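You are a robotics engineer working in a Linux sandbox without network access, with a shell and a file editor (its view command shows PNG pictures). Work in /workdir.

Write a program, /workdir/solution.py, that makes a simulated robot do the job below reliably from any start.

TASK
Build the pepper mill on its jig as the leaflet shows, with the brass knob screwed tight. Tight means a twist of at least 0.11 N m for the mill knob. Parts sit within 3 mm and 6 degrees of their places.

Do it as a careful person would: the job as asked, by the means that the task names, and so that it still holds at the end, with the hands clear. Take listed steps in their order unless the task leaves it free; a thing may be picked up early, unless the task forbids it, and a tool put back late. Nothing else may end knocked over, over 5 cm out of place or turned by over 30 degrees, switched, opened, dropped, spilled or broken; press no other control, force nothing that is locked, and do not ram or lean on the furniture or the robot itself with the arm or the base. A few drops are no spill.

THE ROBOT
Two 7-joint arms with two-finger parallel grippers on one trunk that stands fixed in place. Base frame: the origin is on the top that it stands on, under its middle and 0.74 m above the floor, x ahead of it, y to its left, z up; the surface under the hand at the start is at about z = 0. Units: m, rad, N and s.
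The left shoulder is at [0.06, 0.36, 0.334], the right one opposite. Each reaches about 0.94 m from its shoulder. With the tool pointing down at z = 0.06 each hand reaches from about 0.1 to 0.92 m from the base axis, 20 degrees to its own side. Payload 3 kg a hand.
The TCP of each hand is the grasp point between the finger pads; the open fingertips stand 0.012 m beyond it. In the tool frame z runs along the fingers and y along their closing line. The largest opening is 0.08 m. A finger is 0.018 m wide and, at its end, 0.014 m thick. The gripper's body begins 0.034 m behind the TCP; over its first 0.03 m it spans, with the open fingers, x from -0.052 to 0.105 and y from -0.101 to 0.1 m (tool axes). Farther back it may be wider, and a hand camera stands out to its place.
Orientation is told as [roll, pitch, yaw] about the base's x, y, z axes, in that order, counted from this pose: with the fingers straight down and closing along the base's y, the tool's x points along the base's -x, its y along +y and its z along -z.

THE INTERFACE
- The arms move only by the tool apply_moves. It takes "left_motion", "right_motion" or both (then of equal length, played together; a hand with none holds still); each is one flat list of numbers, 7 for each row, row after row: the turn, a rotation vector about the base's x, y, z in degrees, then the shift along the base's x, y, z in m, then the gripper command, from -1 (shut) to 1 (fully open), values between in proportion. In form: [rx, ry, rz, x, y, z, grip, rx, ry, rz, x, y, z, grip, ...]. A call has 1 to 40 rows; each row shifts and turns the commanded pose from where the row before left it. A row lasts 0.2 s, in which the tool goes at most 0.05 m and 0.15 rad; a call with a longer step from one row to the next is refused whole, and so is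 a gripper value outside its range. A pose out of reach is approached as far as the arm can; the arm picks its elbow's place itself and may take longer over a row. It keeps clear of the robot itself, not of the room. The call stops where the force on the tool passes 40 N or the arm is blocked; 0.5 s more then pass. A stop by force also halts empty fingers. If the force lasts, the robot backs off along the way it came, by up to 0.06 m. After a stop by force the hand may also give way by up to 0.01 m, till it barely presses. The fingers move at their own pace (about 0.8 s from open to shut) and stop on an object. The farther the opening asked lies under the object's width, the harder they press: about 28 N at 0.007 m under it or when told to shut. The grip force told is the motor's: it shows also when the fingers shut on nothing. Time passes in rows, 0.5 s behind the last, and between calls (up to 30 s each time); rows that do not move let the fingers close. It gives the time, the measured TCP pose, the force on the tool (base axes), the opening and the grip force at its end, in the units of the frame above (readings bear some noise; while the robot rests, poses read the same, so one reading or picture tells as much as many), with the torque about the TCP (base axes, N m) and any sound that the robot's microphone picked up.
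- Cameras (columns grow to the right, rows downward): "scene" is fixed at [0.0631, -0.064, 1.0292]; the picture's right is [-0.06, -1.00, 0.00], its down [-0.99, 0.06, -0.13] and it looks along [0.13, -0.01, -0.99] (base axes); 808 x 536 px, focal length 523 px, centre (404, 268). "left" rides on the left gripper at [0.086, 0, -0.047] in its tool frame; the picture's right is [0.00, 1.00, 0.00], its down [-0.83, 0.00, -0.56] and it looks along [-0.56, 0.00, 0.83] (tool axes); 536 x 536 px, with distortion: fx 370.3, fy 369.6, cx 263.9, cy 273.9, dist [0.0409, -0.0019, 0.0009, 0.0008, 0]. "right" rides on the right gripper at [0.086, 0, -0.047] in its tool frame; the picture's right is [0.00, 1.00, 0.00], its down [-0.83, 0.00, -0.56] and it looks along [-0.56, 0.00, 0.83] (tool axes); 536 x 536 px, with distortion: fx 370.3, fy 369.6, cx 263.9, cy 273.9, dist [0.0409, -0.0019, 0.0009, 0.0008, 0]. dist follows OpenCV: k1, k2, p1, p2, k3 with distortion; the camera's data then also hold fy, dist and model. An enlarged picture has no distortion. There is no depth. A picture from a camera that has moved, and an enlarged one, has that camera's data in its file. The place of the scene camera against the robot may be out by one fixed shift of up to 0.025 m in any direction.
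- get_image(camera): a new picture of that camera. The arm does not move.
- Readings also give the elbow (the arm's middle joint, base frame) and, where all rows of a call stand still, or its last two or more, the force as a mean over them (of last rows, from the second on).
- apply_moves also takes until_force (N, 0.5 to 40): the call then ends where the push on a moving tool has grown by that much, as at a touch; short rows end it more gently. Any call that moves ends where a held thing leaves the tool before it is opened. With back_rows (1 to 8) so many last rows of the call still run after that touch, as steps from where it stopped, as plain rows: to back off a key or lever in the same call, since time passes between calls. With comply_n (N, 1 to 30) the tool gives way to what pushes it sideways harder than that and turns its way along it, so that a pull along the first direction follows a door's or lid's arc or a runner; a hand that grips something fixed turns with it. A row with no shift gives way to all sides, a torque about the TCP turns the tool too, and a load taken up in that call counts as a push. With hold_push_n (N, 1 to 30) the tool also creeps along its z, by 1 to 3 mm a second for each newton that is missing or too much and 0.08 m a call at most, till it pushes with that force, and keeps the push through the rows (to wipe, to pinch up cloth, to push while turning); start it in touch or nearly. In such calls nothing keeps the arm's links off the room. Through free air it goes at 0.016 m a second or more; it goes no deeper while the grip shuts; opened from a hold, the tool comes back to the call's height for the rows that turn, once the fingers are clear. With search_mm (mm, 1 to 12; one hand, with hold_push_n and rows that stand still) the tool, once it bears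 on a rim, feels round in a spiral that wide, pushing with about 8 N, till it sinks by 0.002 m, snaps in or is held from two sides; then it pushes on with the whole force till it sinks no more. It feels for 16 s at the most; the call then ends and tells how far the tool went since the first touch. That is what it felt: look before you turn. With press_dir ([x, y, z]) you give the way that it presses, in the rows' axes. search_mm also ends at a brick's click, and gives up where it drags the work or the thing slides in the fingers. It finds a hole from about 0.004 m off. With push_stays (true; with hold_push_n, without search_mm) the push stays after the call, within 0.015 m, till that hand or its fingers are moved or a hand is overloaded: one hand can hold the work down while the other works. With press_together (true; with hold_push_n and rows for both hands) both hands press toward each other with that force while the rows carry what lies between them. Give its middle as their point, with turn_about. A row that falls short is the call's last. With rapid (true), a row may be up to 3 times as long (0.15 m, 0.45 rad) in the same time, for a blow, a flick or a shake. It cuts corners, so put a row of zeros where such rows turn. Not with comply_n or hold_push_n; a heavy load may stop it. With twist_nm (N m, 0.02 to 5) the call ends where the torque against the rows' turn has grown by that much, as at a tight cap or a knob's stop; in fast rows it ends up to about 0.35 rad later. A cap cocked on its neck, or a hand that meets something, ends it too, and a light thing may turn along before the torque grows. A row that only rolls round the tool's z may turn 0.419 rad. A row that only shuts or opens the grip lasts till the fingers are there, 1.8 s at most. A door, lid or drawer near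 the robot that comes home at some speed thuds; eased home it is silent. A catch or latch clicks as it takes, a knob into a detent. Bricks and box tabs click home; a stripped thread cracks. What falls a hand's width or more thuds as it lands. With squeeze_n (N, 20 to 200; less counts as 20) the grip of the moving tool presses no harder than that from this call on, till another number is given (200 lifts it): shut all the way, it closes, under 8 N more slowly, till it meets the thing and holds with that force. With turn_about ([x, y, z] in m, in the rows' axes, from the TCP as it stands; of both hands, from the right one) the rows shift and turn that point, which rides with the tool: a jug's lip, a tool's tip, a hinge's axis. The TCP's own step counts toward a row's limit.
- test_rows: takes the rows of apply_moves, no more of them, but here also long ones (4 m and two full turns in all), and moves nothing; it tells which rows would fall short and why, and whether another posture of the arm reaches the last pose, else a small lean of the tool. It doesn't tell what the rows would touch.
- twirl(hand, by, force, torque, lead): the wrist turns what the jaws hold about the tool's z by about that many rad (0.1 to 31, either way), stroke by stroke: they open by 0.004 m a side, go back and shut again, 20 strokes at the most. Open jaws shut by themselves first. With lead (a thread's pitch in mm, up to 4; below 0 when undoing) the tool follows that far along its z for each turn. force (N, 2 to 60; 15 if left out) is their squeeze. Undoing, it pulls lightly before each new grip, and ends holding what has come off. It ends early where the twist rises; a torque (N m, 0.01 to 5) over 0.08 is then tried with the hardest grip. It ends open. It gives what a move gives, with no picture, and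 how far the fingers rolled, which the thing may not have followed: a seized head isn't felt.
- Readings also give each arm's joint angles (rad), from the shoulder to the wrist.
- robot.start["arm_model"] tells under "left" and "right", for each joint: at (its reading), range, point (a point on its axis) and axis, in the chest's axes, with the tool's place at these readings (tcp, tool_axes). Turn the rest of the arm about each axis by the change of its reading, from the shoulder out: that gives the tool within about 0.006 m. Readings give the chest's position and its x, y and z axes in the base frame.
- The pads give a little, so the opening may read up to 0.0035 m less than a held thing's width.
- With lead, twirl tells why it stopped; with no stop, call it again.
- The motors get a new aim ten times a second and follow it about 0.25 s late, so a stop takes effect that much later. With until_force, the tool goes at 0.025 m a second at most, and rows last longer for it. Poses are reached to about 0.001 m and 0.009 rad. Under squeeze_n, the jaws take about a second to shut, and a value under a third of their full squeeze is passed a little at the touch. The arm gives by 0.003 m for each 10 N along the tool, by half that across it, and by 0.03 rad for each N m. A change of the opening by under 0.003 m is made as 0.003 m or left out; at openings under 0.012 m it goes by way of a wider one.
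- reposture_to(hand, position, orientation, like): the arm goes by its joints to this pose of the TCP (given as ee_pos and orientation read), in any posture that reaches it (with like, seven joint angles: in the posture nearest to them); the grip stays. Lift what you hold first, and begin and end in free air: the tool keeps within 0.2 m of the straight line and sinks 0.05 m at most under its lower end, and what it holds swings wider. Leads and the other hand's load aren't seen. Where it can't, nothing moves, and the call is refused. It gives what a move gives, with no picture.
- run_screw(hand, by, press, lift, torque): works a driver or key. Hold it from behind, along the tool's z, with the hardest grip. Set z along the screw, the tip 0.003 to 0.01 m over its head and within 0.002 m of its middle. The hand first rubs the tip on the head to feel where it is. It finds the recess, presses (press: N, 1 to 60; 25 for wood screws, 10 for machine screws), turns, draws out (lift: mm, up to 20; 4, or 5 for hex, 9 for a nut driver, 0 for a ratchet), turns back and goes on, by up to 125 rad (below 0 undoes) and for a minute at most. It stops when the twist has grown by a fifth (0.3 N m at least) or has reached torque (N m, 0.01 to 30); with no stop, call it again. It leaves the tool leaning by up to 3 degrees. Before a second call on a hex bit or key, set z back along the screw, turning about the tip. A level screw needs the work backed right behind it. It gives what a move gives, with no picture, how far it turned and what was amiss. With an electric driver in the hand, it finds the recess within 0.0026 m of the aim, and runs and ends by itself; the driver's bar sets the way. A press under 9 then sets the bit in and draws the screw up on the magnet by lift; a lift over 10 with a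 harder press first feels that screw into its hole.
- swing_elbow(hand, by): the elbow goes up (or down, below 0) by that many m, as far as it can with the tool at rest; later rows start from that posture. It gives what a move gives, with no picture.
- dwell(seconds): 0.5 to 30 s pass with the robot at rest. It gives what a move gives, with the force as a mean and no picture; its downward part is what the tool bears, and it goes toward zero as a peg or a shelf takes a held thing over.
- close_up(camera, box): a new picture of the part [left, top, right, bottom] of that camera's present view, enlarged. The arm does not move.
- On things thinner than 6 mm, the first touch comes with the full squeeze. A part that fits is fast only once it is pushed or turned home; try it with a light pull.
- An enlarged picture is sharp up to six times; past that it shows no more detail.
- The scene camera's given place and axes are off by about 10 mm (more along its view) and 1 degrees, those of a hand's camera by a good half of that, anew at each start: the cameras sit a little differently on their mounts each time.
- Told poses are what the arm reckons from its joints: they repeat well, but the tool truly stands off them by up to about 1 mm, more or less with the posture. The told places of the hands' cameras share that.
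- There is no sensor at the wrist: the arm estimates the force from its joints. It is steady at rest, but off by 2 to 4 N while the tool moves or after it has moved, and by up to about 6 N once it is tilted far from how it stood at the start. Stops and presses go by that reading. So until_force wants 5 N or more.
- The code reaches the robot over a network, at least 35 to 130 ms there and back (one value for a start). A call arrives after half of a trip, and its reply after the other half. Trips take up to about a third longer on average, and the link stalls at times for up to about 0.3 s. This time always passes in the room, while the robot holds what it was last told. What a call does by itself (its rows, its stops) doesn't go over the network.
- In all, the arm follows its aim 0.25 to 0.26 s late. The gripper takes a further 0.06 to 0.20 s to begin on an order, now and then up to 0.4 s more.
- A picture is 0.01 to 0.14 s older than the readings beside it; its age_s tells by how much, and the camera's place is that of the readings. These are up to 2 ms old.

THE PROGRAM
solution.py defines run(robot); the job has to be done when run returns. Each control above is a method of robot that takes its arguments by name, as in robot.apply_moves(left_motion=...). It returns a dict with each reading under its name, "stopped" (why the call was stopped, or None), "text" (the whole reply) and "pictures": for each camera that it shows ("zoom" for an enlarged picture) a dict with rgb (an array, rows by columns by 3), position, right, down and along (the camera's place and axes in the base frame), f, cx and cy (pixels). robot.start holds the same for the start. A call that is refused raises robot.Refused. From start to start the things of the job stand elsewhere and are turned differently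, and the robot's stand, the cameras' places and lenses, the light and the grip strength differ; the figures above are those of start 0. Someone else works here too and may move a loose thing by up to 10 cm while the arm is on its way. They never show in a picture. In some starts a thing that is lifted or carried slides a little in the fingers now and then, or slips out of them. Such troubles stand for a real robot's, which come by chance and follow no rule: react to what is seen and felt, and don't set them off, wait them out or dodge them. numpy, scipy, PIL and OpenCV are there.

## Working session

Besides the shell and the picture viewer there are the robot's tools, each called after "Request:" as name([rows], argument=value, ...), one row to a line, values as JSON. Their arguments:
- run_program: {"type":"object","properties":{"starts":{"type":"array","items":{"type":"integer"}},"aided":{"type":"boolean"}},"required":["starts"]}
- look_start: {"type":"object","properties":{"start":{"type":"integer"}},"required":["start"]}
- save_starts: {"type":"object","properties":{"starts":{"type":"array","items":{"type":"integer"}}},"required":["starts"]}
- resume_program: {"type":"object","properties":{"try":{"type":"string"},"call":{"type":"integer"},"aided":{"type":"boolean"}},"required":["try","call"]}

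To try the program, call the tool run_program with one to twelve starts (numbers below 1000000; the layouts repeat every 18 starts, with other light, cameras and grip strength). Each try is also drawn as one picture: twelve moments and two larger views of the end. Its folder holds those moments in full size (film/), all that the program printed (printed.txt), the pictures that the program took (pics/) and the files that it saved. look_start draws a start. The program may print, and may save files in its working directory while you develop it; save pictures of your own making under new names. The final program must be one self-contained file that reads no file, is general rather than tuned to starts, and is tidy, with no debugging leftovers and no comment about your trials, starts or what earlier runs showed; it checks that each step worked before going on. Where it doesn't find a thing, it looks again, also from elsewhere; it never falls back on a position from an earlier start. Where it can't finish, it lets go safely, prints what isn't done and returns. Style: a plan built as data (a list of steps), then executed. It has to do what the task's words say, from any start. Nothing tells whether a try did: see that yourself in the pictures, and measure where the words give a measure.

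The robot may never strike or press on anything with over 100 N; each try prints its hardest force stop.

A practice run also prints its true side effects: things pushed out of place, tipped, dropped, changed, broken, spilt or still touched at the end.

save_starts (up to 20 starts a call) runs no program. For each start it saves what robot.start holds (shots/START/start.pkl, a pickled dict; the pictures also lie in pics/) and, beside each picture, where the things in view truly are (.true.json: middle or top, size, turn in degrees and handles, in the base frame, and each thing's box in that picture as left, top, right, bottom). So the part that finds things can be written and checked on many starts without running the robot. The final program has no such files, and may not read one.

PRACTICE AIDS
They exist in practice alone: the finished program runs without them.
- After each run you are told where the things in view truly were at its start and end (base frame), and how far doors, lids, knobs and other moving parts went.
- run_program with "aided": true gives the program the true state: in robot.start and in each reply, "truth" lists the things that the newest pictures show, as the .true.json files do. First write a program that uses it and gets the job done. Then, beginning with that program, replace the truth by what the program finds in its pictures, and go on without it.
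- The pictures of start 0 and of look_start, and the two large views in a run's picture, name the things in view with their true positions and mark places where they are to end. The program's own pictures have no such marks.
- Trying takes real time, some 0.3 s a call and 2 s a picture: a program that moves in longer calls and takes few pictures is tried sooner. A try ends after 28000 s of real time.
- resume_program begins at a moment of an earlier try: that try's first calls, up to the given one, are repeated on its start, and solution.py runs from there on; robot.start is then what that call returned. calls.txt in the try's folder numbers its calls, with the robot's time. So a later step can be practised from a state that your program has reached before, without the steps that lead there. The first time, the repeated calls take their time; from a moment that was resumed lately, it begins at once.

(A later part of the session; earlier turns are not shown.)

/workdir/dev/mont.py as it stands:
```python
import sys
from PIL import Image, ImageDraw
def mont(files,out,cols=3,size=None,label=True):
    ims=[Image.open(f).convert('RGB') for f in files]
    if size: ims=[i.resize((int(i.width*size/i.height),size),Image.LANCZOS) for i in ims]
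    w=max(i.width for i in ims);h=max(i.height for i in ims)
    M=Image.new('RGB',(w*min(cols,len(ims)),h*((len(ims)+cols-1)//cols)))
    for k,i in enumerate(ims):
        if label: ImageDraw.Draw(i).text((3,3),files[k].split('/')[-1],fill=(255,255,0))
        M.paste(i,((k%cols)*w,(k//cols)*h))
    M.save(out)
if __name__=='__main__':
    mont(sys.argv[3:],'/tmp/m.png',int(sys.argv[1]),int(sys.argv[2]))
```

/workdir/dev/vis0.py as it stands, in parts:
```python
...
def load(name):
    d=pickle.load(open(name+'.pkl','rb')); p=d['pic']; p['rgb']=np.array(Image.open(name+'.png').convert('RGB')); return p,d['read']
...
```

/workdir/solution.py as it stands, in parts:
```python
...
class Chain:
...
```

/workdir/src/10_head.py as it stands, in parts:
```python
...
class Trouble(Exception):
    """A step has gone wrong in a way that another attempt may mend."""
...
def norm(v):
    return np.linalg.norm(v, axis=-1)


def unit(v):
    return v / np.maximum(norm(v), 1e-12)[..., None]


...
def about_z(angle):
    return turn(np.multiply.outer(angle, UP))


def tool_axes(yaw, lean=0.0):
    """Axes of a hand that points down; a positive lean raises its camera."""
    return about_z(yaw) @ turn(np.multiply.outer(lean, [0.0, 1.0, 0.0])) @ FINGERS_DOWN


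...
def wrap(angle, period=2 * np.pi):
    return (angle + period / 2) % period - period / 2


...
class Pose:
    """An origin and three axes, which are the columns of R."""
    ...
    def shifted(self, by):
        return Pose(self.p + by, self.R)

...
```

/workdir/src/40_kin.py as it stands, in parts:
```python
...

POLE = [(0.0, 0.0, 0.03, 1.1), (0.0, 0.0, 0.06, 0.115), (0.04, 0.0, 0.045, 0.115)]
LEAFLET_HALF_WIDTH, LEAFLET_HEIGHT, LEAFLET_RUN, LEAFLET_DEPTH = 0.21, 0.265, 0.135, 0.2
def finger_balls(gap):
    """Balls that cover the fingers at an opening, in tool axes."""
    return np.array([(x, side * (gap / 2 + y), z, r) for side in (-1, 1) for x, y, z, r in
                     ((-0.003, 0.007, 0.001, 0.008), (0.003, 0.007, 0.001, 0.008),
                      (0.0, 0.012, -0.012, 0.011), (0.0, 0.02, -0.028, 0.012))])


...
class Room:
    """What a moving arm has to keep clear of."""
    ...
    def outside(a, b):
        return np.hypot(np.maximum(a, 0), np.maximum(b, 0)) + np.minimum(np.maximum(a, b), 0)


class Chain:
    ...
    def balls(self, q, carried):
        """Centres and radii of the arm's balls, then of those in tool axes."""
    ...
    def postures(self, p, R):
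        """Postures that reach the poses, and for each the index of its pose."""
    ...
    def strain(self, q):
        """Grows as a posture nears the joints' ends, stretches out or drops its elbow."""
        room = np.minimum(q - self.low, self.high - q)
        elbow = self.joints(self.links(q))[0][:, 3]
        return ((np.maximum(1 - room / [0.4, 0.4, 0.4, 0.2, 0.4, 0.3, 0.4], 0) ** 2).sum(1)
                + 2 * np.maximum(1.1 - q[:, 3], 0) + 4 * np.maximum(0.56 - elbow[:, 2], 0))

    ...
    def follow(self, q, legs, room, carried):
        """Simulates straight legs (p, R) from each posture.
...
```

View /tmp/m.png

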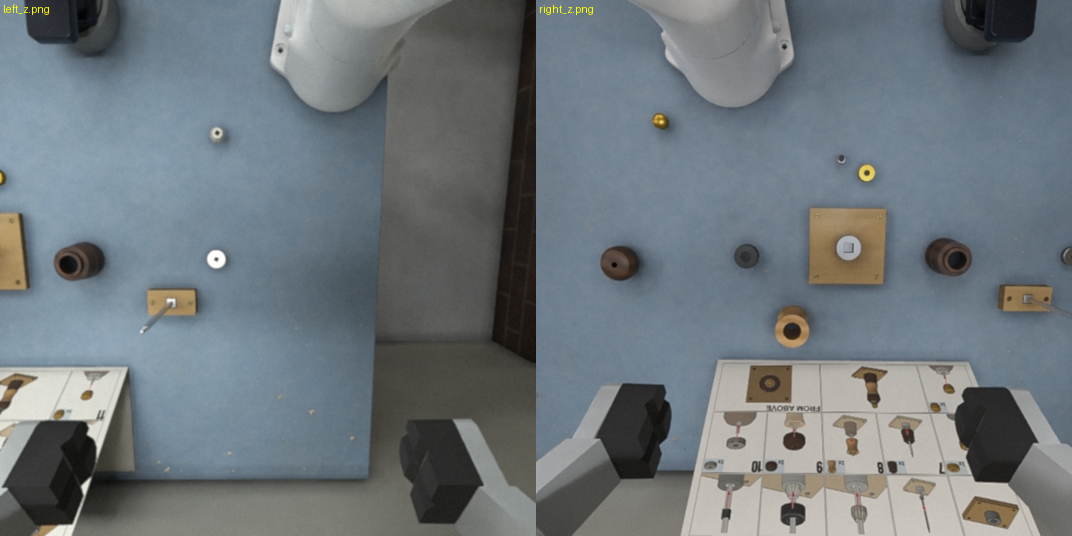

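```bash
cd /workdir; python3 - <<'E'
import pickle,numpy as np
np.set_printoptions(precision=3,suppress=True,linewidth=200)
for s in range(18):
    d=pickle.load(open(f'shots/{s}/start.pkl','rb'))
    print(s,np.array(d['left_ee_pos']),np.array(d['right_ee_pos']),np.array(d['left_orientation']),d['chest position'],np.array(d['pictures']['scene']['position']),np.array(d['pictures']['scene']['along']))
print(d.keys()); print(d['text'])
E
```

```text
0 [0.503 0.245 0.254] [ 0.629 -0.235  0.344] [0. 0. 0.] [0.0001, 0.0001, 0.334] [ 0.063 -0.064  1.029] [ 0.133 -0.008 -0.991]
1 [0.555 0.372 0.285] [ 0.644 -0.245  0.262] [0.    0.001 0.   ] [-0.0, -0.0001, 0.334] [-0.086 -0.006  0.853] [ 0.396 -0.033 -0.918]
2 [0.514 0.146 0.307] [ 0.499 -0.325  0.333] [0. 0. 0.] [0.0001, 0.0001, 0.334] [-0.064  0.191  0.927] [ 0.422 -0.346 -0.838]
3 [0.592 0.199 0.301] [ 0.478 -0.229  0.292] [0. 0. 0.] [-0.0, -0.0, 0.3338] [0.031 0.165 1.009] [ 0.315 -0.207 -0.926]
4 [0.46  0.32  0.295] [ 0.625 -0.143  0.294] [0. 0. 0.] [-0.0002, 0.0, 0.3339] [0.077 0.133 0.974] [ 0.271 -0.161 -0.949]
5 [0.531 0.231 0.271] [ 0.569 -0.213  0.354] [ 0.    -0.002  0.   ] [0.0, -0.0001, 0.3341] [-0.013 -0.018  0.998] [ 0.38   0.049 -0.924]
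6 [0.55  0.386 0.257] [ 0.482 -0.05   0.251] [0. 0. 0.] [-0.0001, -0.0001, 0.3339] [-0.153 -0.156  1.065] [ 0.356  0.102 -0.929]
7 [0.614 0.298 0.253] [ 0.524 -0.213  0.302] [0. 0. 0.] [0.0001, 0.0001, 0.3341] [-0.041 -0.087  1.114] [ 0.237  0.062 -0.97 ]
8 [0.523 0.199 0.294] [ 0.495 -0.177  0.318] [0. 0. 0.] [-0.0001, -0.0001, 0.334] [-0.035  0.015  0.969] [ 0.302  0.02  -0.953]
9 [0.649 0.166 0.29 ] [ 0.509 -0.225  0.295] [0. 0. 0.] [0.0001, 0.0, 0.3339] [0.028 0.135 1.027] [ 0.234 -0.21  -0.949]
10 [0.631 0.025 0.353] [ 0.538 -0.379  0.298] [0. 0. 0.] [0.0, 0.0001, 0.3341] [ 0.107 -0.113  1.02 ] [ 0.211 -0.009 -0.978]
11 [0.449 0.326 0.308] [ 0.602 -0.082  0.302] [ 0.    -0.002 -0.002] [0.0002, 0.0, 0.3341] [-0.049  0.152  0.983] [ 0.469 -0.14  -0.872]
12 [0.48  0.505 0.3  ] [0.485 0.006 0.255] [0. 0. 0.] [-0.0, 0.0001, 0.3341] [-0.014  0.028  1.048] [ 0.24   0.008 -0.971]
13 [0.499 0.45  0.252] [0.485 0.009 0.348] [0. 0. 0.] [-0.0, -0.0, 0.3339] [-0.055  0.09   1.054] [ 0.261 -0.005 -0.965]
14 [0.461 0.488 0.292] [ 0.694 -0.36   0.241] [0. 0. 0.] [-0.0001, 0.0001, 0.334] [ 0.032 -0.065  1.062] [ 0.273  0.124 -0.954]
15 [0.492 0.262 0.317] [ 0.589 -0.208  0.289] [0. 0. 0.] [-0.0001, -0.0001, 0.3339] [-0.034  0.151  0.947] [ 0.372 -0.172 -0.912]
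16 [0.531 0.358 0.255] [ 0.534 -0.167  0.263] [ 0.     0.    -0.002] [0.0, -0.0001, 0.3339] [-0.427  0.422  0.405] [ 0.773 -0.573 -0.272]
17 [0.476 0.235 0.343] [ 0.588 -0.199  0.246] [ 0.    -0.002  0.   ] [-0.0001, -0.0001, 0.3341] [0.075 0.039 0.995] [ 0.19  -0.098 -0.977]
dict_keys(['stopped', 'text', 't', 'left_ee_pos', 'left_orientation', 'left_wrist_force', 'left_torque', 'left_finger_gap', 'left_gripper_force', 'left_joint angles', 'left_elbow', 'right_ee_pos', 'right_orientation', 'right_wrist_force', 'right_torque', 'right_finger_gap', 'right_gripper_force', 'right_joint angles', 'right_elbow', 'chest position', 'chest axes', 'pictures', 'arm_model'])
t: 0.0
left_ee_pos: [0.4757, 0.2352, 0.3434]
left_orientation: [0.0, -0.002, 0.0]
left_wrist_force: [0.0, 0.0, 0.0]
left_torque: [0.0, 0.0, 0.0]
left_finger_gap: 0.0801
left_gripper_force: 0.1
left_joint angles: [0.112, -0.358, 0.168, 2.416, 0.066, 1.079, 0.237]
left_elbow: [0.0239, 0.35, 0.6591]
right_ee_pos: [0.5882, -0.1993, 0.246]
right_orientation: [0.0, 0.0, 0.0]
right_wrist_force: [0.0, 0.0, 0.0]
right_torque: [0.0, 0.0, 0.0]
right_finger_gap: 0.0801
right_gripper_force: 0.1
right_joint angles: [0.208, 0.113, 0.089, 2.161, -0.012, 0.867, 0.304]
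right_elbow: [0.174, -0.329, 0.6392]
chest position: [-0.0001, -0.0001, 0.3341]
chest axes: [[1.0, -0.0002, 0.0], [0.0002, 1.0, 0.0], [0.0, 0.0, 1.0]]
```

```bash
cd /workdir; python3 - <<'E'
import json,glob
d=json.load(open(glob.glob('shots/3/pics/*scene.true.json')[0]))
for t in (d if isinstance(d,list) else d['things']): print(t)
E
cat runs/007_start14/calls.txt | head -30 | cut -c1-250; python3 dev/mont.py 3 400 runs/008_start10/pole.png runs/008_start10/handz.png runs/008_start10/hand1.png; ls runs/003_start14 runs/004_start11 runs/004_start5 runs/006_start14 runs/007_start14 | grep -v pkl | tr '\n' ' '
```

```text
{'name': 'mill shaft', 'centre': [0.42, 0.26, 0.086], 'size': [0.014, 0.014, 0.161], 'yaw': -90.0, 'tilt': 0, 'foot_top_z': [0.006, 0.167], 'box': [171, 320, 210, 361]}
{'name': 'grinding cone', 'centre': [0.286, 0.18, 0.009], 'size': [0.024, 0.024, 0.018], 'yaw': 152.0, 'tilt': 0, 'foot_top_z': [0.0, 0.018], 'box': [293, 395, 310, 413]}
{'name': 'grinding ring', 'centre': [0.387, -0.309, 0.009], 'size': [0.038, 0.038, 0.018], 'yaw': 156.0, 'tilt': 0, 'foot_top_z': [0.0, 0.018], 'box': [524, 164, 550, 191]}
{'name': 'spring', 'centre': [0.344, 0.15, 0.007], 'size': [0.013, 0.013, 0.014], 'yaw': -174.0, 'tilt': 0, 'foot_top_z': [0.0, 0.014], 'box': [294, 352, 304, 362]}
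{'name': 'guide bush', 'centre': [0.237, -0.354, 0.005], 'size': [0.026, 0.026, 0.009], 'yaw': -39.0, 'tilt': 0, 'foot_top_z': [0.0, 0.009], 'box': [610, 228, 629, 246]}
{'name': 'mill foot', 'centre': [0.419, 0.098, 0.03], 'size': [0.058, 0.058, 0.06], 'yaw': -70.0, 'tilt': 0, 'foot_top_z': [0.0, 0.06], 'box': [281, 269, 323, 317]}
{'name': 'mill body', 'centre': [0.497, 0.326, 0.03], 'size': [0.051, 0.051, 0.06], 'yaw': -142.0, 'tilt': 0, 'foot_top_z': [0.0, 0.06], 'box': [107, 308, 158, 355]}
{'name': 'mill head', 'centre': [0.13, -0.038, 0.019], 'size': [0.055, 0.055, 0.038], 'yaw': -19.0, 'tilt': 0, 'foot_top_z': [0.0, 0.039], 'box': [474, 387, 515, 429]}
{'name': 'drive plate', 'centre': [0.159, 0.143, 0.004], 'size': [0.03, 0.03, 0.008], 'yaw': -96.0, 'tilt': 0, 'foot_top_z': [0.0, 0.009], 'box': [362, 454, 384, 477]}
{'name': 'mill knob', 'centre': [0.425, -0.104, 0.01], 'size': [0.022, 0.022, 0.02], 'yaw': -166.0, 'tilt': 0, 'foot_top_z': [0.0, 0.02], 'box': [408, 216, 422, 232]}
{'name': 'mill leaflet', 'centre': [0.621, -0.053, 0.133], 'size': [0.42, 0.193, 0.265], 'yaw': -89.0, 'tilt': 0, 'foot_top_z': [0.0, 0.265], 'box': [170, 0, 461, 264]}
1 2.2 s apply_moves
2 4.0 s apply_moves
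3 5.6 s apply_moves
4 6.8 s apply_moves
5 8.0 s apply_moves
6 9.2 s apply_moves
7 12.8 s dwell
8 14.0 s apply_moves
9 15.2 s apply_moves
10 16.4 s apply_moves
11 17.6 s apply_moves
12 18.8 s apply_moves
13 20.0 s apply_moves
14 21.2 s apply_moves
15 22.5 s apply_moves
16 23.7 s apply_moves
17 24.9 s apply_moves
18 26.1 s apply_moves
19 27.3 s apply_moves
20 28.5 s apply_moves
21 29.7 s apply_moves
22 30.9 s apply_moves
23 32.1 s apply_moves
24 33.3 s apply_moves
25 34.5 s apply_moves
26 35.7 s apply_moves
27 36.9 s apply_moves
28 38.1 s apply_moves
29 39.3 s apply_moves
30 40.5 s apply_moves
runs/003_start14: body_f.png body_z.png bush_f.png bush_z.png calls.txt cone_f.png cone_z.png film film.png foot_f.png foot_z.png knob_f.png knob_z.png pics plate_f.png plate_z.png printed.txt ring_f.png ring_z.png shaft2_z.png shaft_f.png shaft_z.png solution.py spring_f.png spring_z.png  runs/004_start11: calls.txt cone_own_f.png cone_own_z.png cone_side_f.png cone_side_z.png cone_top_f.png cone_top_z.png cone_under_f.png cone_under_z.png film film.png foot_own_f.png foot_own_z.png foot_side_f.png foot_side_z.png foot_top_f.png foot_top_z.png foot_under_f.png foot_under_z.png hand0_f.png hand0_z.png hand1_f.png hand1_z.png hand2_f.png hand2_z.png hand3_f.png hand3_z.png head_own_f.png head_own_z.png head_side_f.png head_side_z.png head_top_f.png head_top_z.png head_under_f.png head_under_z.png knob_own_f.png knob_own_z.png knob_side_f.png knob_side_z.png knob_top_f.png knob_top_z.png knob_under_f.png knob_under_z.png own_f.png own_z.png pics printed.txt ring_own_f.png ring_own_z.png ring_side_f.png ring_side_z.png ring_top_f.png ring_top_z.png ring_under_f.png ring_under_z.png solution.py  runs/004_start5: body_own_f.png body_own_z.png body_side_f.png body_side_z.png body_top_f.png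 body_top_z.png body_under_f.png body_under_z.png bush_own_f.png bush_own_z.png bush_side_f.png bush_side_z.png bush_top_f.png bush_top_z.png bush_under_f.png bush_under_z.png calls.txt film film.png pics plate_own_f.png plate_own_z.png plate_side_f.png plate_side_z.png plate_top_f.png plate_top_z.png plate_under_f.png plate_under_z.png printed.txt solution.py  runs/006_start14: after2_z.png after3_z.png after_f.png after_z.png calls.txt film film.png held2_z.png held3_z.png held4_z.png held5_z.png held_f.png held_z.png pics pre2_z.png pre_f.png pre_z.png printed.txt solution.py  runs/007_start14: bush_a_f.png bush_a_z.png bush_b_z.png bush_c_f.png bush_c_z.png calls.txt cone_a_f.png cone_a_z.png cone_b_z.png cone_c_f.png cone_c_z.png film film.png foot_a_f.png foot_a_z.png foot_b_z.png foot_c_f.png foot_c_z.png pics printed.txt ring_a_f.png ring_a_z.png ring_b_z.png ring_c_f.png ring_c_z.png solution.py 
```

View /tmp/m.png

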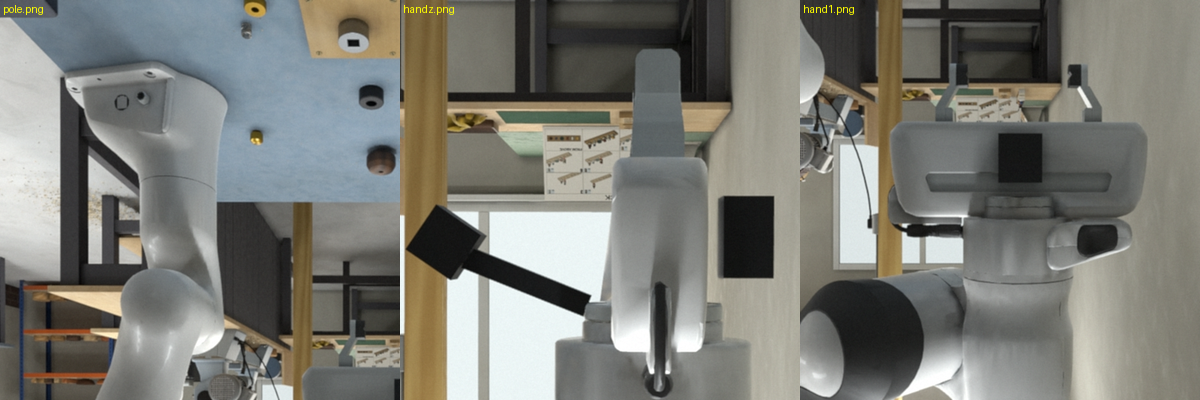

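```bash
cd /workdir; python3 dev/mont.py 6 260 runs/004_start11/{cone,ring,foot,head,knob}_side_z.png runs/004_start5/{body,bush,plate}_side_z.png runs/004_start11/{cone,ring,foot,head,knob}_under_z.png runs/004_start5/{body,bush,plate}_under_z.png runs/003_start14/{spring,shaft}_z.png runs/004_start11/{cone,ring,foot,head,knob}_top_z.png runs/004_start5/plate_top_z.png
```

```text
(no output)
```

View /tmp/m.png

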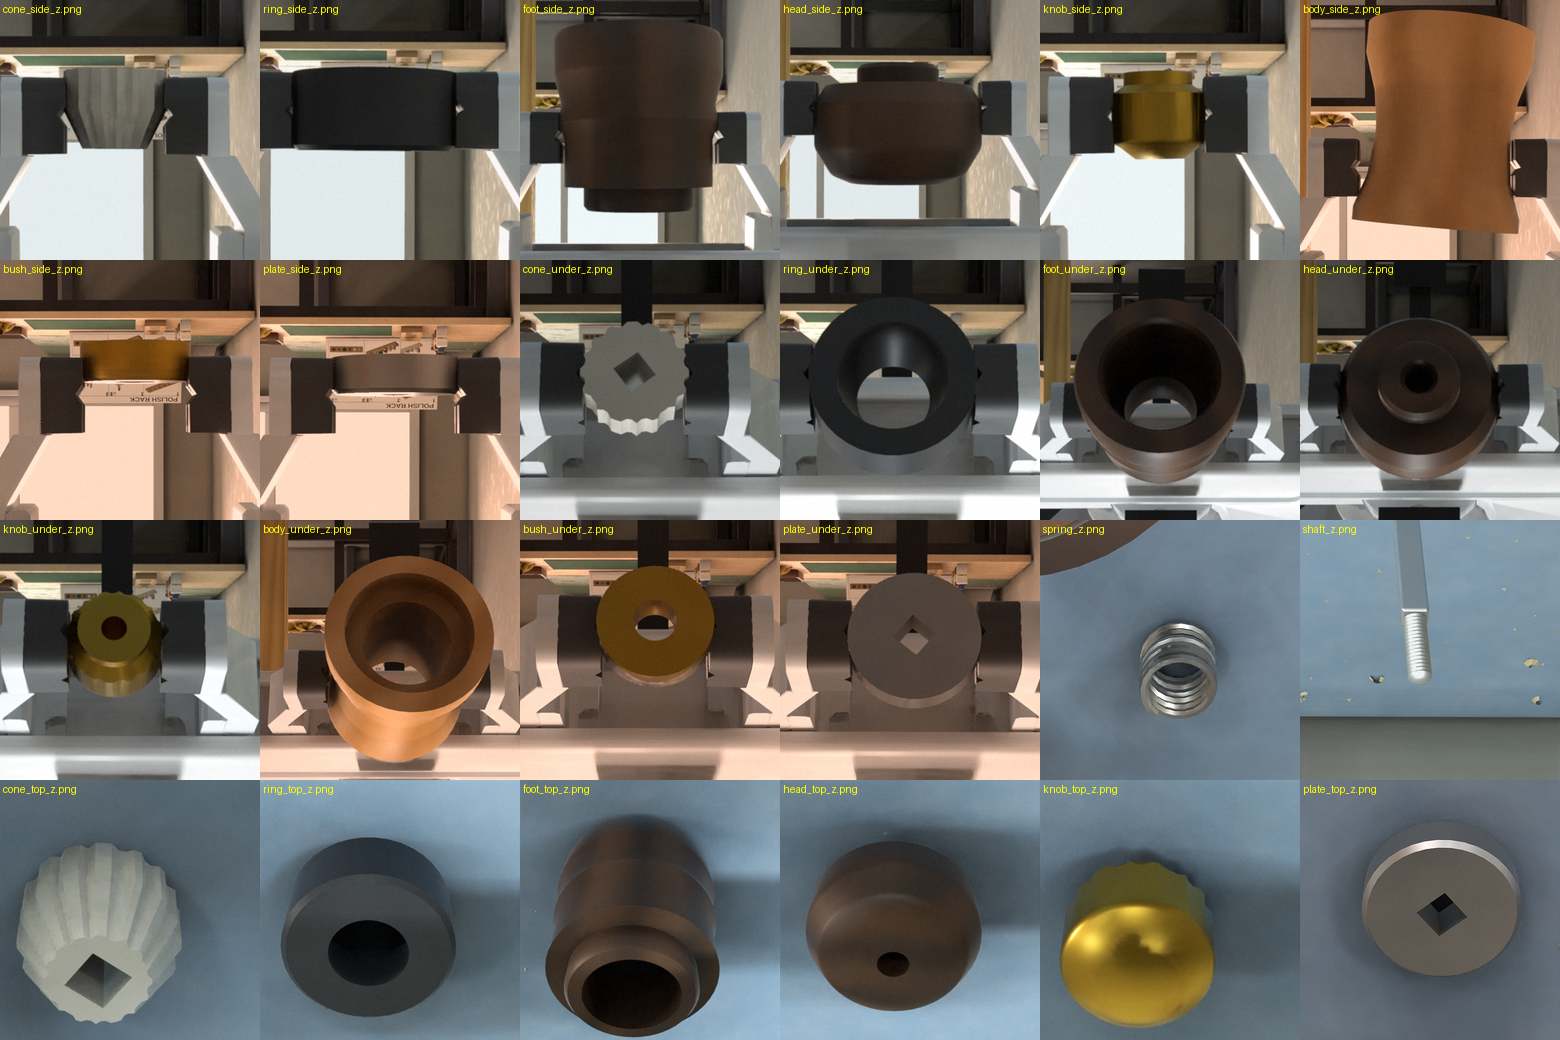

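```bash
cd /workdir; cat > src/20_parts.py <<'E'
# --------------------------------------------------------------- the parts

LEAN = np.radians(42)
TIP_HEIGHT, SHOULDER_HEIGHT = 0.1765, 0.1615


@dataclass(frozen=True)
class Part:
    """A thing that is the same all round its axis, or square where told."""
    name: str
    outside: tuple      # (height, radius) from the bottom up, in mm
    bore: tuple = ()    # likewise
    seat: float = 0.0   # how high its bottom is in the finished mill
    grips: tuple = ()   # (lean, height of the TCP over its bottom), the best first
    keyed: bool = False

    @property
    def height(self):
        return self.outside[-1][0] / 1000

    @property
    def radius(self):
        return max(r for _, r in self.outside) / 1000

    def radius_at(self, height):
        return np.interp(1000 * height, *np.array(self.outside).T) / 1000


SHAFT = Part("shaft", ((0, 7), (14, 7), (14, 3), (145.5, 3), (145.5, 2.5), (160.5, 2.5)),
             seat=0.016, grips=((0, 0.136),), keyed=True)
CONE = Part("grinding cone", ((0, 12), (8, 12), (18, 7.3)), seat=0.03, grips=((LEAN, 0.0145), (0, 0.011)), keyed=True)
RING = Part("grinding ring", ((0, 19), (18, 19)), seat=0.03, grips=((LEAN, 0.015), (0, 0.012)))
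SPRING = Part("spring", ((0, 6.5), (14, 6.5)), seat=0.048, grips=((LEAN, 0.0145), (0, 0.011)))
BUSH = Part("guide bush", ((0, 13), (9.5, 13)), seat=0.062, grips=((LEAN, 0.0145), (0, 0.011)))
FOOT = Part("mill foot", ((0, 29), (11, 29), (27, 26.8), (30, 27.2), (39, 25.8), (52, 25.5), (52, 18.7), (60, 18.7)),
            seat=0.012, grips=((LEAN, 0.046),))
BODY = Part("mill body", ((0, 25.5), (12, 25.5), (30, 20.5), (54, 24.5), (60, 24.5)), seat=0.064, grips=((LEAN, 0.033),))
HEAD = Part("mill head", ((0, 13), (7, 13), (7, 22), (16, 27.5), (26, 27.5), (38.5, 20)), seat=0.117, grips=((0, 0.03), (LEAN, 0.022)))
PLATE = Part("drive plate", ((0, 15), (8.5, 15)), seat=0.155, grips=((0, 0.011), (LEAN, 0.0145)), keyed=True)
KNOB = Part("mill knob", ((0, 8), (4, 8), (5.5, 11), (15, 11), (20, 3)), seat=0.1635, grips=((0, 0.0135),))
PARTS = (SHAFT, CONE, RING, SPRING, BUSH, FOOT, BODY, HEAD, PLATE, KNOB)


E
cat > src/45_route.py <<'E'


# ------------------------------------------------------------------ routes

HOVER, CARRY_HEIGHT, TOP_HEIGHT = 0.065, 0.19, 0.44


class Ways:
    """Candidate ways for one arm; each of its arrays has a row for every way."""

    def __init__(self, **arrays):
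        self.__dict__.update(arrays)

    def __len__(self):
        return len(self.q)

    def __getitem__(self, rows):
        return Ways(**{name: array[rows] for name, array in vars(self).items()})

    def fanned(self, **options):
        """Every way once with each of the options."""
        count = len(next(iter(options.values())))
        ways = self[np.repeat(np.arange(len(self)), count)]
        for name, values in options.items():
            setattr(ways, name, np.concatenate([np.array(values)] * len(self)))
        return ways

    def driven(self, chain, legs, room, carried, keep=48):
        """The best ways among those that can go on along the legs."""
        ways = self[:]
        ways.q, least, strain = chain.follow(self.q, legs, room, carried)
        ways.strain = np.maximum(self.strain, strain)
        ways.least = np.minimum(self.least, least)
        order = np.argsort(ways.cost)
        return ways[order[ways.least[order] > 0][:keep]]

    @property
    def cost(self):
        return self.price + self.strain + 2 * np.maximum(1 - self.least / 0.02, 0) ** 2


def part_balls(part):
    """Balls that cover a part, in its own axes."""
    count = int(np.ceil(part.height / (2 * part.radius)))
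    heights = (np.arange(count) + 0.5) * part.height / count
    return np.array([(0, 0, z, np.hypot(part.radius, part.height / count / 2)) for z in heights])
E
python3 - <<'E'
import re
s=open('/workdir/src/40_kin.py').read()
s=s.replace("POLE = [(0.0, 0.0, 0.03, 1.1),","POLE = [(-0.01, 0.0, 0.035, 1.1),")
open('/workdir/src/40_kin.py','w').write(s)
E
```

```text
(no output)
```

```bash
cd /workdir; cat > src/45_route.py <<'E'


# ------------------------------------------------------------------ routes

HOVER, TOP_HEIGHT, STAND_BACK = 0.065, 0.44, 0.05


class Ways:
    """Candidate ways for one arm; each of its arrays has a row for every way."""

    def __init__(self, **arrays):
        self.__dict__.update(arrays)

    def __len__(self):
        return len(self.price)

    def __getitem__(self, rows):
        return Ways(**{name: array[rows] for name, array in vars(self).items()})

    def fanned(self, name, options):
        """Every way once with each of the options."""
        ways = self[np.repeat(np.arange(len(self)), len(options))]
        setattr(ways, name, np.array(options)[np.tile(np.arange(len(options)), len(self))])
        return ways

    def driven(self, chain, legs, room, carried, keep=40):
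        """The best of the ways that can go on along the legs."""
        ways = self[:]
        ways.q, least, strain = chain.follow(self.q, legs, room, carried)
        ways.strain, ways.least = np.maximum(self.strain, strain), np.minimum(self.least, least)
        order = np.argsort(ways.cost)
        order = order[ways.least[order] > 0][:keep]
        if not len(order):
            raise Trouble("there is no free way")
        return ways[order]

    @property
    def cost(self):
        return self.price + self.strain + 2 * np.maximum(1 - self.least / 0.02, 0) ** 2


def at_height(points, height):
    points = np.array(points, float)
    points[..., 2] = height
    return points


def stood_back(points, yaw):
    """Where the TCP has to be for its camera to see a point past the held part."""
    return points + STAND_BACK * about_z(yaw)[..., 0]


def plan_route(chain, ways, opening, room, goal_room, carry_height):
    """Picks the best way to take a thing and to bring it to its goal.

    The ways tell the grasp (point, yaw, lean), the goal (end, end_lean), how
    high the TCP is over the thing's bottom (lift) and the turns that it may
    make on the way. The arm comes in from above by way of a point "via".
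    """
    fingers = finger_balls(opening)
    q, index = chain.postures(ways.point, tool_axes(ways.yaw, ways.lean))
    ways = ways[index]
    ways.q, ways.strain, ways.least = q, np.zeros(len(q)), np.ones(len(q))
    if not len(q):
        raise Trouble("it is out of reach")
    ways = ways.driven(chain, [(ways.point + HOVER * UP, tool_axes(ways.yaw, ways.lean))], room, fingers)

    outward = at_height(ways.point[0] - chain.shoulder, 0)
    onward = at_height(ways.end[0] - ways.point[0], 0)
    ways = ways.fanned("via", [0 * UP, unit(outward) * np.clip(0.38 - norm(outward), -0.1, 0.25),
                               unit(onward) * min(0.15, norm(onward))])
    ways.price = ways.price + norm(ways.via)
    ways.via = at_height(ways.point + ways.via, carry_height + ways.lift)
    load = np.vstack([fingers, [0, 0, 0, opening / 2]])
    ways = ways.driven(chain, [(ways.via, tool_axes(ways.yaw, ways.lean))], room, load)
    ways.via_q = ways.q
    ways = ways.driven(chain, [(at_height(ways.via, TOP_HEIGHT), tool_axes(ways.yaw, ways.lean))],
                       room, fingers, keep=24)
    ways.top_q, ways.q = ways.q, ways.via_q

    ways = ways.fanned("end_yaw", np.arange(12))
    ways.end_yaw = ways.yaw + ways.turns[np.arange(len(ways)), ways.end_yaw % ways.turns.shape[1]]
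    ways = ways[np.arange(len(ways)) % 12 < ways.turns.shape[1]]
    ways.price = ways.price + 0.1 * np.abs(wrap(ways.end_yaw - ways.yaw))
    over = at_height(ways.end, carry_height + ways.lift)
    axes = tool_axes(ways.end_yaw, ways.end_lean)
    ways = ways.driven(chain, [(stood_back(over, ways.end_yaw), axes)], goal_room, load, keep=24)
    axes = tool_axes(ways.end_yaw, ways.end_lean)
    legs = [(at_height(ways.end, carry_height + ways.lift), axes), (ways.end, axes),
            (at_height(ways.end, TOP_HEIGHT), axes)]
    return ways.driven(chain, legs, goal_room, fingers)[0]
E
cat > dev/build.sh <<'E'
#!/bin/bash
cd /workdir
cat src/[0-9]*.py > dev/full.py
if [ -n "$1" ]; then cat dev/full.py "$@" > solution.py; else cp dev/full.py solution.py; fi
python3 -m py_compile solution.py
E
chmod +x dev/build.sh
cat > dev/layouts.py <<'E'
import json,glob,pickle,numpy as np
def layout(s):
    T={}
    for f in glob.glob(f'/workdir/shots/{s}/pics/*.true.json'):
        d=json.load(open(f))
        for t in (d if isinstance(d,list) else d['things']): T[t['name']]=t
    return T,pickle.load(open(f'/workdir/shots/{s}/start.pkl','rb'))
E
cat > dev/t_plan.py <<'E'
import sys,time
from full import *
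from layouts import layout
np.set_printoptions(precision=3,suppress=True,linewidth=200)
rng=np.random.default_rng(0)
def one(s,jitter=0):
    T,st=layout(s)
    C={h:Chain(st['arm_model'][h],Pose(np.array([0,0,.334]))) for h in('left','right')}
    park={}
    for h,sg in(('left',1),('right',-1)):
        q,_=C[h].postures(np.array([[.33,sg*.55,.55]]),tool_axes(np.array([sg*.5]),np.array([0.])))
        q=q[np.argmin(C[h].strain(q)+.05*abs(q[:,2]))]; c,r=C[h].balls(q[None],HAND_BALLS[:13]); park[h]=np.c_[c[0],r]
    L=T['mill leaflet']; yaw=np.radians(L['yaw']+90); R=about_z(yaw); leaf=Pose(np.array([*L['centre'][:2],0])-R[:,0]*.0965,R)
    sh=np.array(T['mill shaft']['centre']); jig=np.array([sh[0]-.08,sh[1]-.29,0])
    left={p:Pose(np.array([*T[p.name]['centre'][:2],0.006*(p is SHAFT)]),about_z(np.radians(T[p.name]['yaw']))) for p in PARTS if p.name in T}
    for p in list(left):
        pl=left.pop(p); t0=time.time()
        if jitter and p is not SHAFT:
            a=rng.uniform(0,7); pl=pl.shifted(jitter*np.array([np.cos(a),np.sin(a),0]))
        posts=POLE+[(*v.p[:2],k.radius,k.height) for k,v in left.items()]
        blocks=[(Pose(jig),np.array([.056,.056]),.012),(Pose(at_height(sh,0)),np.array([.019,.036]),.021)]
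        rows=[(k,lean,h,y) for k,(lean,h) in enumerate(p.grips) for y in (pl.yaw+np.arange(4)*QUARTER if p is SHAFT else np.arange(24)*np.pi/12)]
        k,lean,h,y=np.array(rows).T
        turns=(-pl.yaw+np.arange(4)*QUARTER) if p.keyed else np.arange(12)*np.pi/6
        endz=np.maximum(p.seat+h,TIP_HEIGHT-np.where(lean>0,.09,.03)) if p is not SHAFT else p.seat+h
        W=Ways(price=k*1.5,point=pl.p+h[:,None]*UP,yaw=y,lean=lean,end=at_height(np.tile(jig,(len(k),1)),endz),end_lean=lean,lift=h,turns=np.tile(turns,(len(k),1)))
        out=[]
        for hnd,o in(('left','right'),('right','left')):
            stack=[(*jig[:2],.03,.03)]+([] if p is SHAFT else [(*jig[:2],.005,.177),(*jig[:2],.03,p.seat)])
            try:
                w=plan_route(C[hnd],W,min(.08,2*p.radius+.014),Room(posts+stack,blocks,leaf,park[o]),Room(posts,blocks,leaf,park[o]),.08 if p is SHAFT else .19)
                out.append((w.cost,f"{hnd} cost {w.cost:.2f} lean {np.degrees(w.lean):.0f} yaw {np.degrees(wrap(w.yaw)):.0f}->{np.degrees(wrap(w.end_yaw)):.0f} least {w.least:.3f} strain {w.strain:.2f} via {norm((w.via-w.point)[:2]):.2f} q {w.top_q}"))
            except Trouble as e: pass
        print(s,p.name,pl.p[:2],min(out)[1] if out else 'NONE!!!!',len(out),f'{time.time()-t0:.1f}s',flush=True)
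for s in map(int,sys.argv[2:]): one(s,float(sys.argv[1]))
E
dev/build.sh; cd dev; export OMP_NUM_THREADS=1; (python3 t_plan.py 0 0 1 2 3 4 5 6 7 8 > /tmp/p1.txt 2>&1 & python3 t_plan.py 0 9 10 11 12 13 14 15 16 17 > /tmp/p2.txt 2>&1; wait); cat /tmp/p1.txt /tmp/p2.txt | awk '{print}' | head -24; cat /tmp/p1.txt /tmp/p2.txt | grep -E "NONE|cost [1-9]|Error"
```

```text
0 grinding cone [0.274 0.248] left cost 0.04 lean 42 yaw 0->23 least 0.036 strain 0.00 via 0.00 q [ 0.356 -0.537 -0.059  2.315  0.204  2.06   0.348] 2 1.2s
0 grinding ring [ 0.474 -0.092] left cost 1.48 lean 42 yaw -120->-120 least 0.005 strain 0.36 via 0.00 q [ 1.137  0.379 -0.119  1.346 -0.6    1.775 -1.093] 2 1.9s
0 guide bush [ 0.125 -0.146] right cost 0.02 lean 42 yaw 30->30 least 0.023 strain 0.02 via 0.00 q [ 1.064 -0.649 -0.084  2.407  0.302  2.03   0.534] 2 2.0s
0 mill foot [ 0.323 -0.219] right cost 0.00 lean 42 yaw -15->-15 least 0.047 strain 0.00 via 0.00 q [ 0.302 -0.419 -0.061  2.232  0.34   1.968  0.545] 2 1.7s
0 mill body [0.285 0.087] left cost 0.00 lean 42 yaw 30->30 least 0.058 strain 0.00 via 0.00 q [ 0.531 -0.481 -0.01   2.33   0.618  1.689  0.994] 2 1.8s
0 mill head [ 0.181 -0.268] left cost 2.05 lean 42 yaw 60->60 least 0.016 strain 0.31 via 0.15 q [ 0.443 -0.225  0.522  2.146  0.923  1.038  1.587] 2 1.4s
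0 drive plate [0.095 0.186] right cost 1.89 lean 42 yaw -30->6 least 0.015 strain 0.10 via 0.10 q [ 0.853 -0.495  0.327  2.37   0.927  1.305  1.382] 2 0.9s
0 mill knob [ 0.482 -0.321] right cost 0.00 lean 0 yaw -15->-15 least 0.031 strain 0.00 via 0.00 q [ 0.107 -0.43  -0.012  2.235 -0.005  1.337  0.359] 1 1.0s
1 grinding cone [0.174 0.243] left cost 0.63 lean 42 yaw -75->-65 least 0.015 strain 0.32 via 0.15 q [-0.964  0.589  2.217  2.085 -0.386  2.182  0.114] 2 1.1s
1 grinding ring [ 0.171 -0.21 ] right cost 0.27 lean 42 yaw 75->75 least 0.015 strain 0.17 via 0.00 q [ 1.026 -0.698  0.068  2.424 -0.142  2.125 -0.277] 2 2.0s
1 guide bush [ 0.403 -0.228] right cost 0.00 lean 42 yaw 120->120 least 0.038 strain 0.00 via 0.00 q [ 0.837 -0.584 -0.082  2.435 -0.751  1.529 -1.194] 2 2.2s
1 mill foot [ 0.165 -0.027] left cost 0.00 lean 42 yaw -30->-30 least 0.032 strain 0.00 via 0.00 q [ 1.089 -0.12  -0.001  1.941  0.395  1.943  0.591] 2 1.8s
1 mill body [0.258 0.164] left cost 0.00 lean 42 yaw -105->-105 least 0.021 strain 0.00 via 0.00 q [ 1.039 -0.571  0.088  2.371 -0.442  1.891 -0.754] 2 1.6s
1 mill head [ 0.26  -0.164] left cost 0.02 lean 0 yaw -45->-45 least 0.021 strain 0.02 via 0.00 q [ 1.203 -0.008  0.003  1.799 -0.     1.35   0.421] 2 1.7s
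1 drive plate [0.351 0.122] left cost 0.19 lean 0 yaw -75->-45 least 0.015 strain 0.00 via 0.00 q [ 0.683 -0.582  0.002  2.355  0.001  1.368 -0.624] 2 0.9s
1 mill knob [ 0.34  -0.333] left cost 0.69 lean 0 yaw -45->-45 least 0.030 strain 0.59 via 0.10 q [ 1.185  0.285  0.003  1.414 -0.001  1.443  0.402] 1 0.8s
2 grinding cone [0.217 0.141] right cost 0.08 lean 42 yaw -45->-52 least 0.025 strain 0.06 via 0.00 q [ 0.658 -0.256  0.365  2.174  0.887  1.179  1.459] 2 1.2s
2 grinding ring [ 0.288 -0.332] right cost 0.00 lean 42 yaw 30->30 least 0.020 strain 0.00 via 0.00 q [ 0.229 -0.562  0.051  2.331 -0.168  2.08  -0.289] 2 2.0s
2 spring [0.272 0.102] left cost 0.00 lean 42 yaw 30->30 least 0.039 strain 0.00 via 0.00 q [ 0.508 -0.54  -0.008  2.377  0.612  1.711  0.985] 2 1.9s
2 guide bush [ 0.267 -0.272] right cost 0.00 lean 42 yaw 30->30 least 0.024 strain 0.00 via 0.00 q [ 0.435 -0.552  0.016  2.319 -0.051  2.106 -0.087] 2 2.0s
2 mill foot [ 0.24  -0.537] right cost 0.00 lean 42 yaw -60->-60 least 0.057 strain 0.00 via 0.00 q [-0.845 -0.475 -0.034  2.26   0.118  2.078  0.196] 1 1.0s
2 mill body [ 0.244 -0.002] left cost 0.00 lean 42 yaw 30->30 least 0.032 strain 0.00 via 0.00 q [ 0.69  -0.421  0.07   2.299  0.723  1.535  1.144] 2 1.7s
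2 mill head [ 0.435 -0.207] right cost 0.01 lean 0 yaw 135->135 least 0.020 strain 0.01 via 0.00 q [ 0.367 -0.489  0.017  2.284  0.008  1.347 -1.976] 2 1.7s
2 drive plate [0.592 0.174] NONE!!!! 0 0.2s
0 grinding ring [ 0.474 -0.092] left cost 1.48 lean 42 yaw -120->-120 least 0.005 strain 0.36 via 0.00 q [ 1.137  0.379 -0.119  1.346 -0.6    1.775 -1.093] 2 1.9s
0 mill head [ 0.181 -0.268] left cost 2.05 lean 42 yaw 60->60 least 0.016 strain 0.31 via 0.15 q [ 0.443 -0.225  0.522  2.146  0.923  1.038  1.587] 2 1.4s
0 drive plate [0.095 0.186] right cost 1.89 lean 42 yaw -30->6 least 0.015 strain 0.10 via 0.10 q [ 0.853 -0.495  0.327  2.37   0.927  1.305  1.382] 2 0.9s
2 drive plate [0.592 0.174] NONE!!!! 0 0.2s
3 mill head [ 0.13  -0.038] left cost 1.11 lean 0 yaw -165->-165 least 0.005 strain 0.00 via 0.00 q [ 1.358 -0.492  0.031  2.286  0.015  1.348 -1.497] 2 1.7s
4 mill knob [ 0.287 -0.378] left cost 1.07 lean 0 yaw -75->-75 least 0.021 strain 0.92 via 0.15 q [ 1.17   0.259  0.     1.451 -0.     1.432 -0.138] 1 0.7s
6 grinding cone [ 0.398 -0.038] left cost 1.57 lean 0 yaw 30->-5 least 0.023 strain 0.01 via 0.00 q [ 1.129 -0.132 -0.246  1.938 -0.033  1.332  1.416] 2 1.0s
6 mill knob [ 0.147 -0.189] NONE!!!! 0 0.1s
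7 mill head [ 0.196 -0.258] right cost 1.79 lean 42 yaw 45->45 least 0.022 strain 0.14 via 0.15 q [-1.103  0.604  2.125  2.05  -0.203  2.13   0.462] 2 1.6s
8 drive plate [0.099 0.169] right cost 1.72 lean 42 yaw -15->-1 least 0.018 strain 0.09 via 0.10 q [ 0.966 -0.413  0.192  2.296  0.803  1.46   1.218] 2 0.9s
9 mill head [ 0.352 -0.48 ] right cost 1.02 lean 0 yaw -120->-30 least 0.017 strain 0.77 via 0.06 q [ 1.761  0.822 -2.429  2.314  0.5    1.518  1.217] 2 1.4s
10 mill head [ 0.368 -0.536] right cost 1.12 lean 0 yaw -120->0 least 0.015 strain 0.74 via 0.03 q [ 1.605  0.838 -2.415  2.311  0.517  1.53   1.071] 1 1.0s
10 mill knob [ 0.155 -0.465] NONE!!!! 0 0.1s
12 spring [0.557 0.329] NONE!!!! 0 0.2s
13 grinding cone [0.444 0.065] left cost 1.33 lean 42 yaw -135->-142 least 0.004 strain 0.02 via 0.00 q [ 1.123 -0.226 -0.181  2.123 -0.769  1.44  -1.222] 2 1.1s
14 mill head [ 0.183 -0.328] right cost 3.28 lean 42 yaw 0->0 least 0.010 strain 1.00 via 0.25 q [ 1.871  0.391 -1.889  1.866  0.294  2.144 -0.12 ] 1 0.5s
14 drive plate [0.264 0.403] left cost 1.58 lean 42 yaw 15->60 least 0.039 strain 0.00 via 0.00 q [-0.221 -0.603 -0.009  2.356  0.022  2.121  0.039] 2 0.8s
16 drive plate [0.547 0.226] left cost 1.47 lean 0 yaw -75->4 least 0.004 strain 0.00 via 0.10 q [ 0.266 -0.489  0.002  2.283  0.001  1.347 -1.041] 1 0.7s
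17 grinding cone [0.101 0.247] left cost 2.47 lean 42 yaw -30->1 least 0.008 strain 1.60 via 0.15 q [-0.745  1.263  2.165  2.27  -0.198  1.999  1.413] 1 0.5s
17 guide bush [ 0.43  -0.015] left cost 1.48 lean 42 yaw -120->-150 least 0.004 strain 0.15 via 0.00 q [ 1.132  0.071 -0.099  1.759 -0.623  1.695 -1.019] 2 2.0s
```

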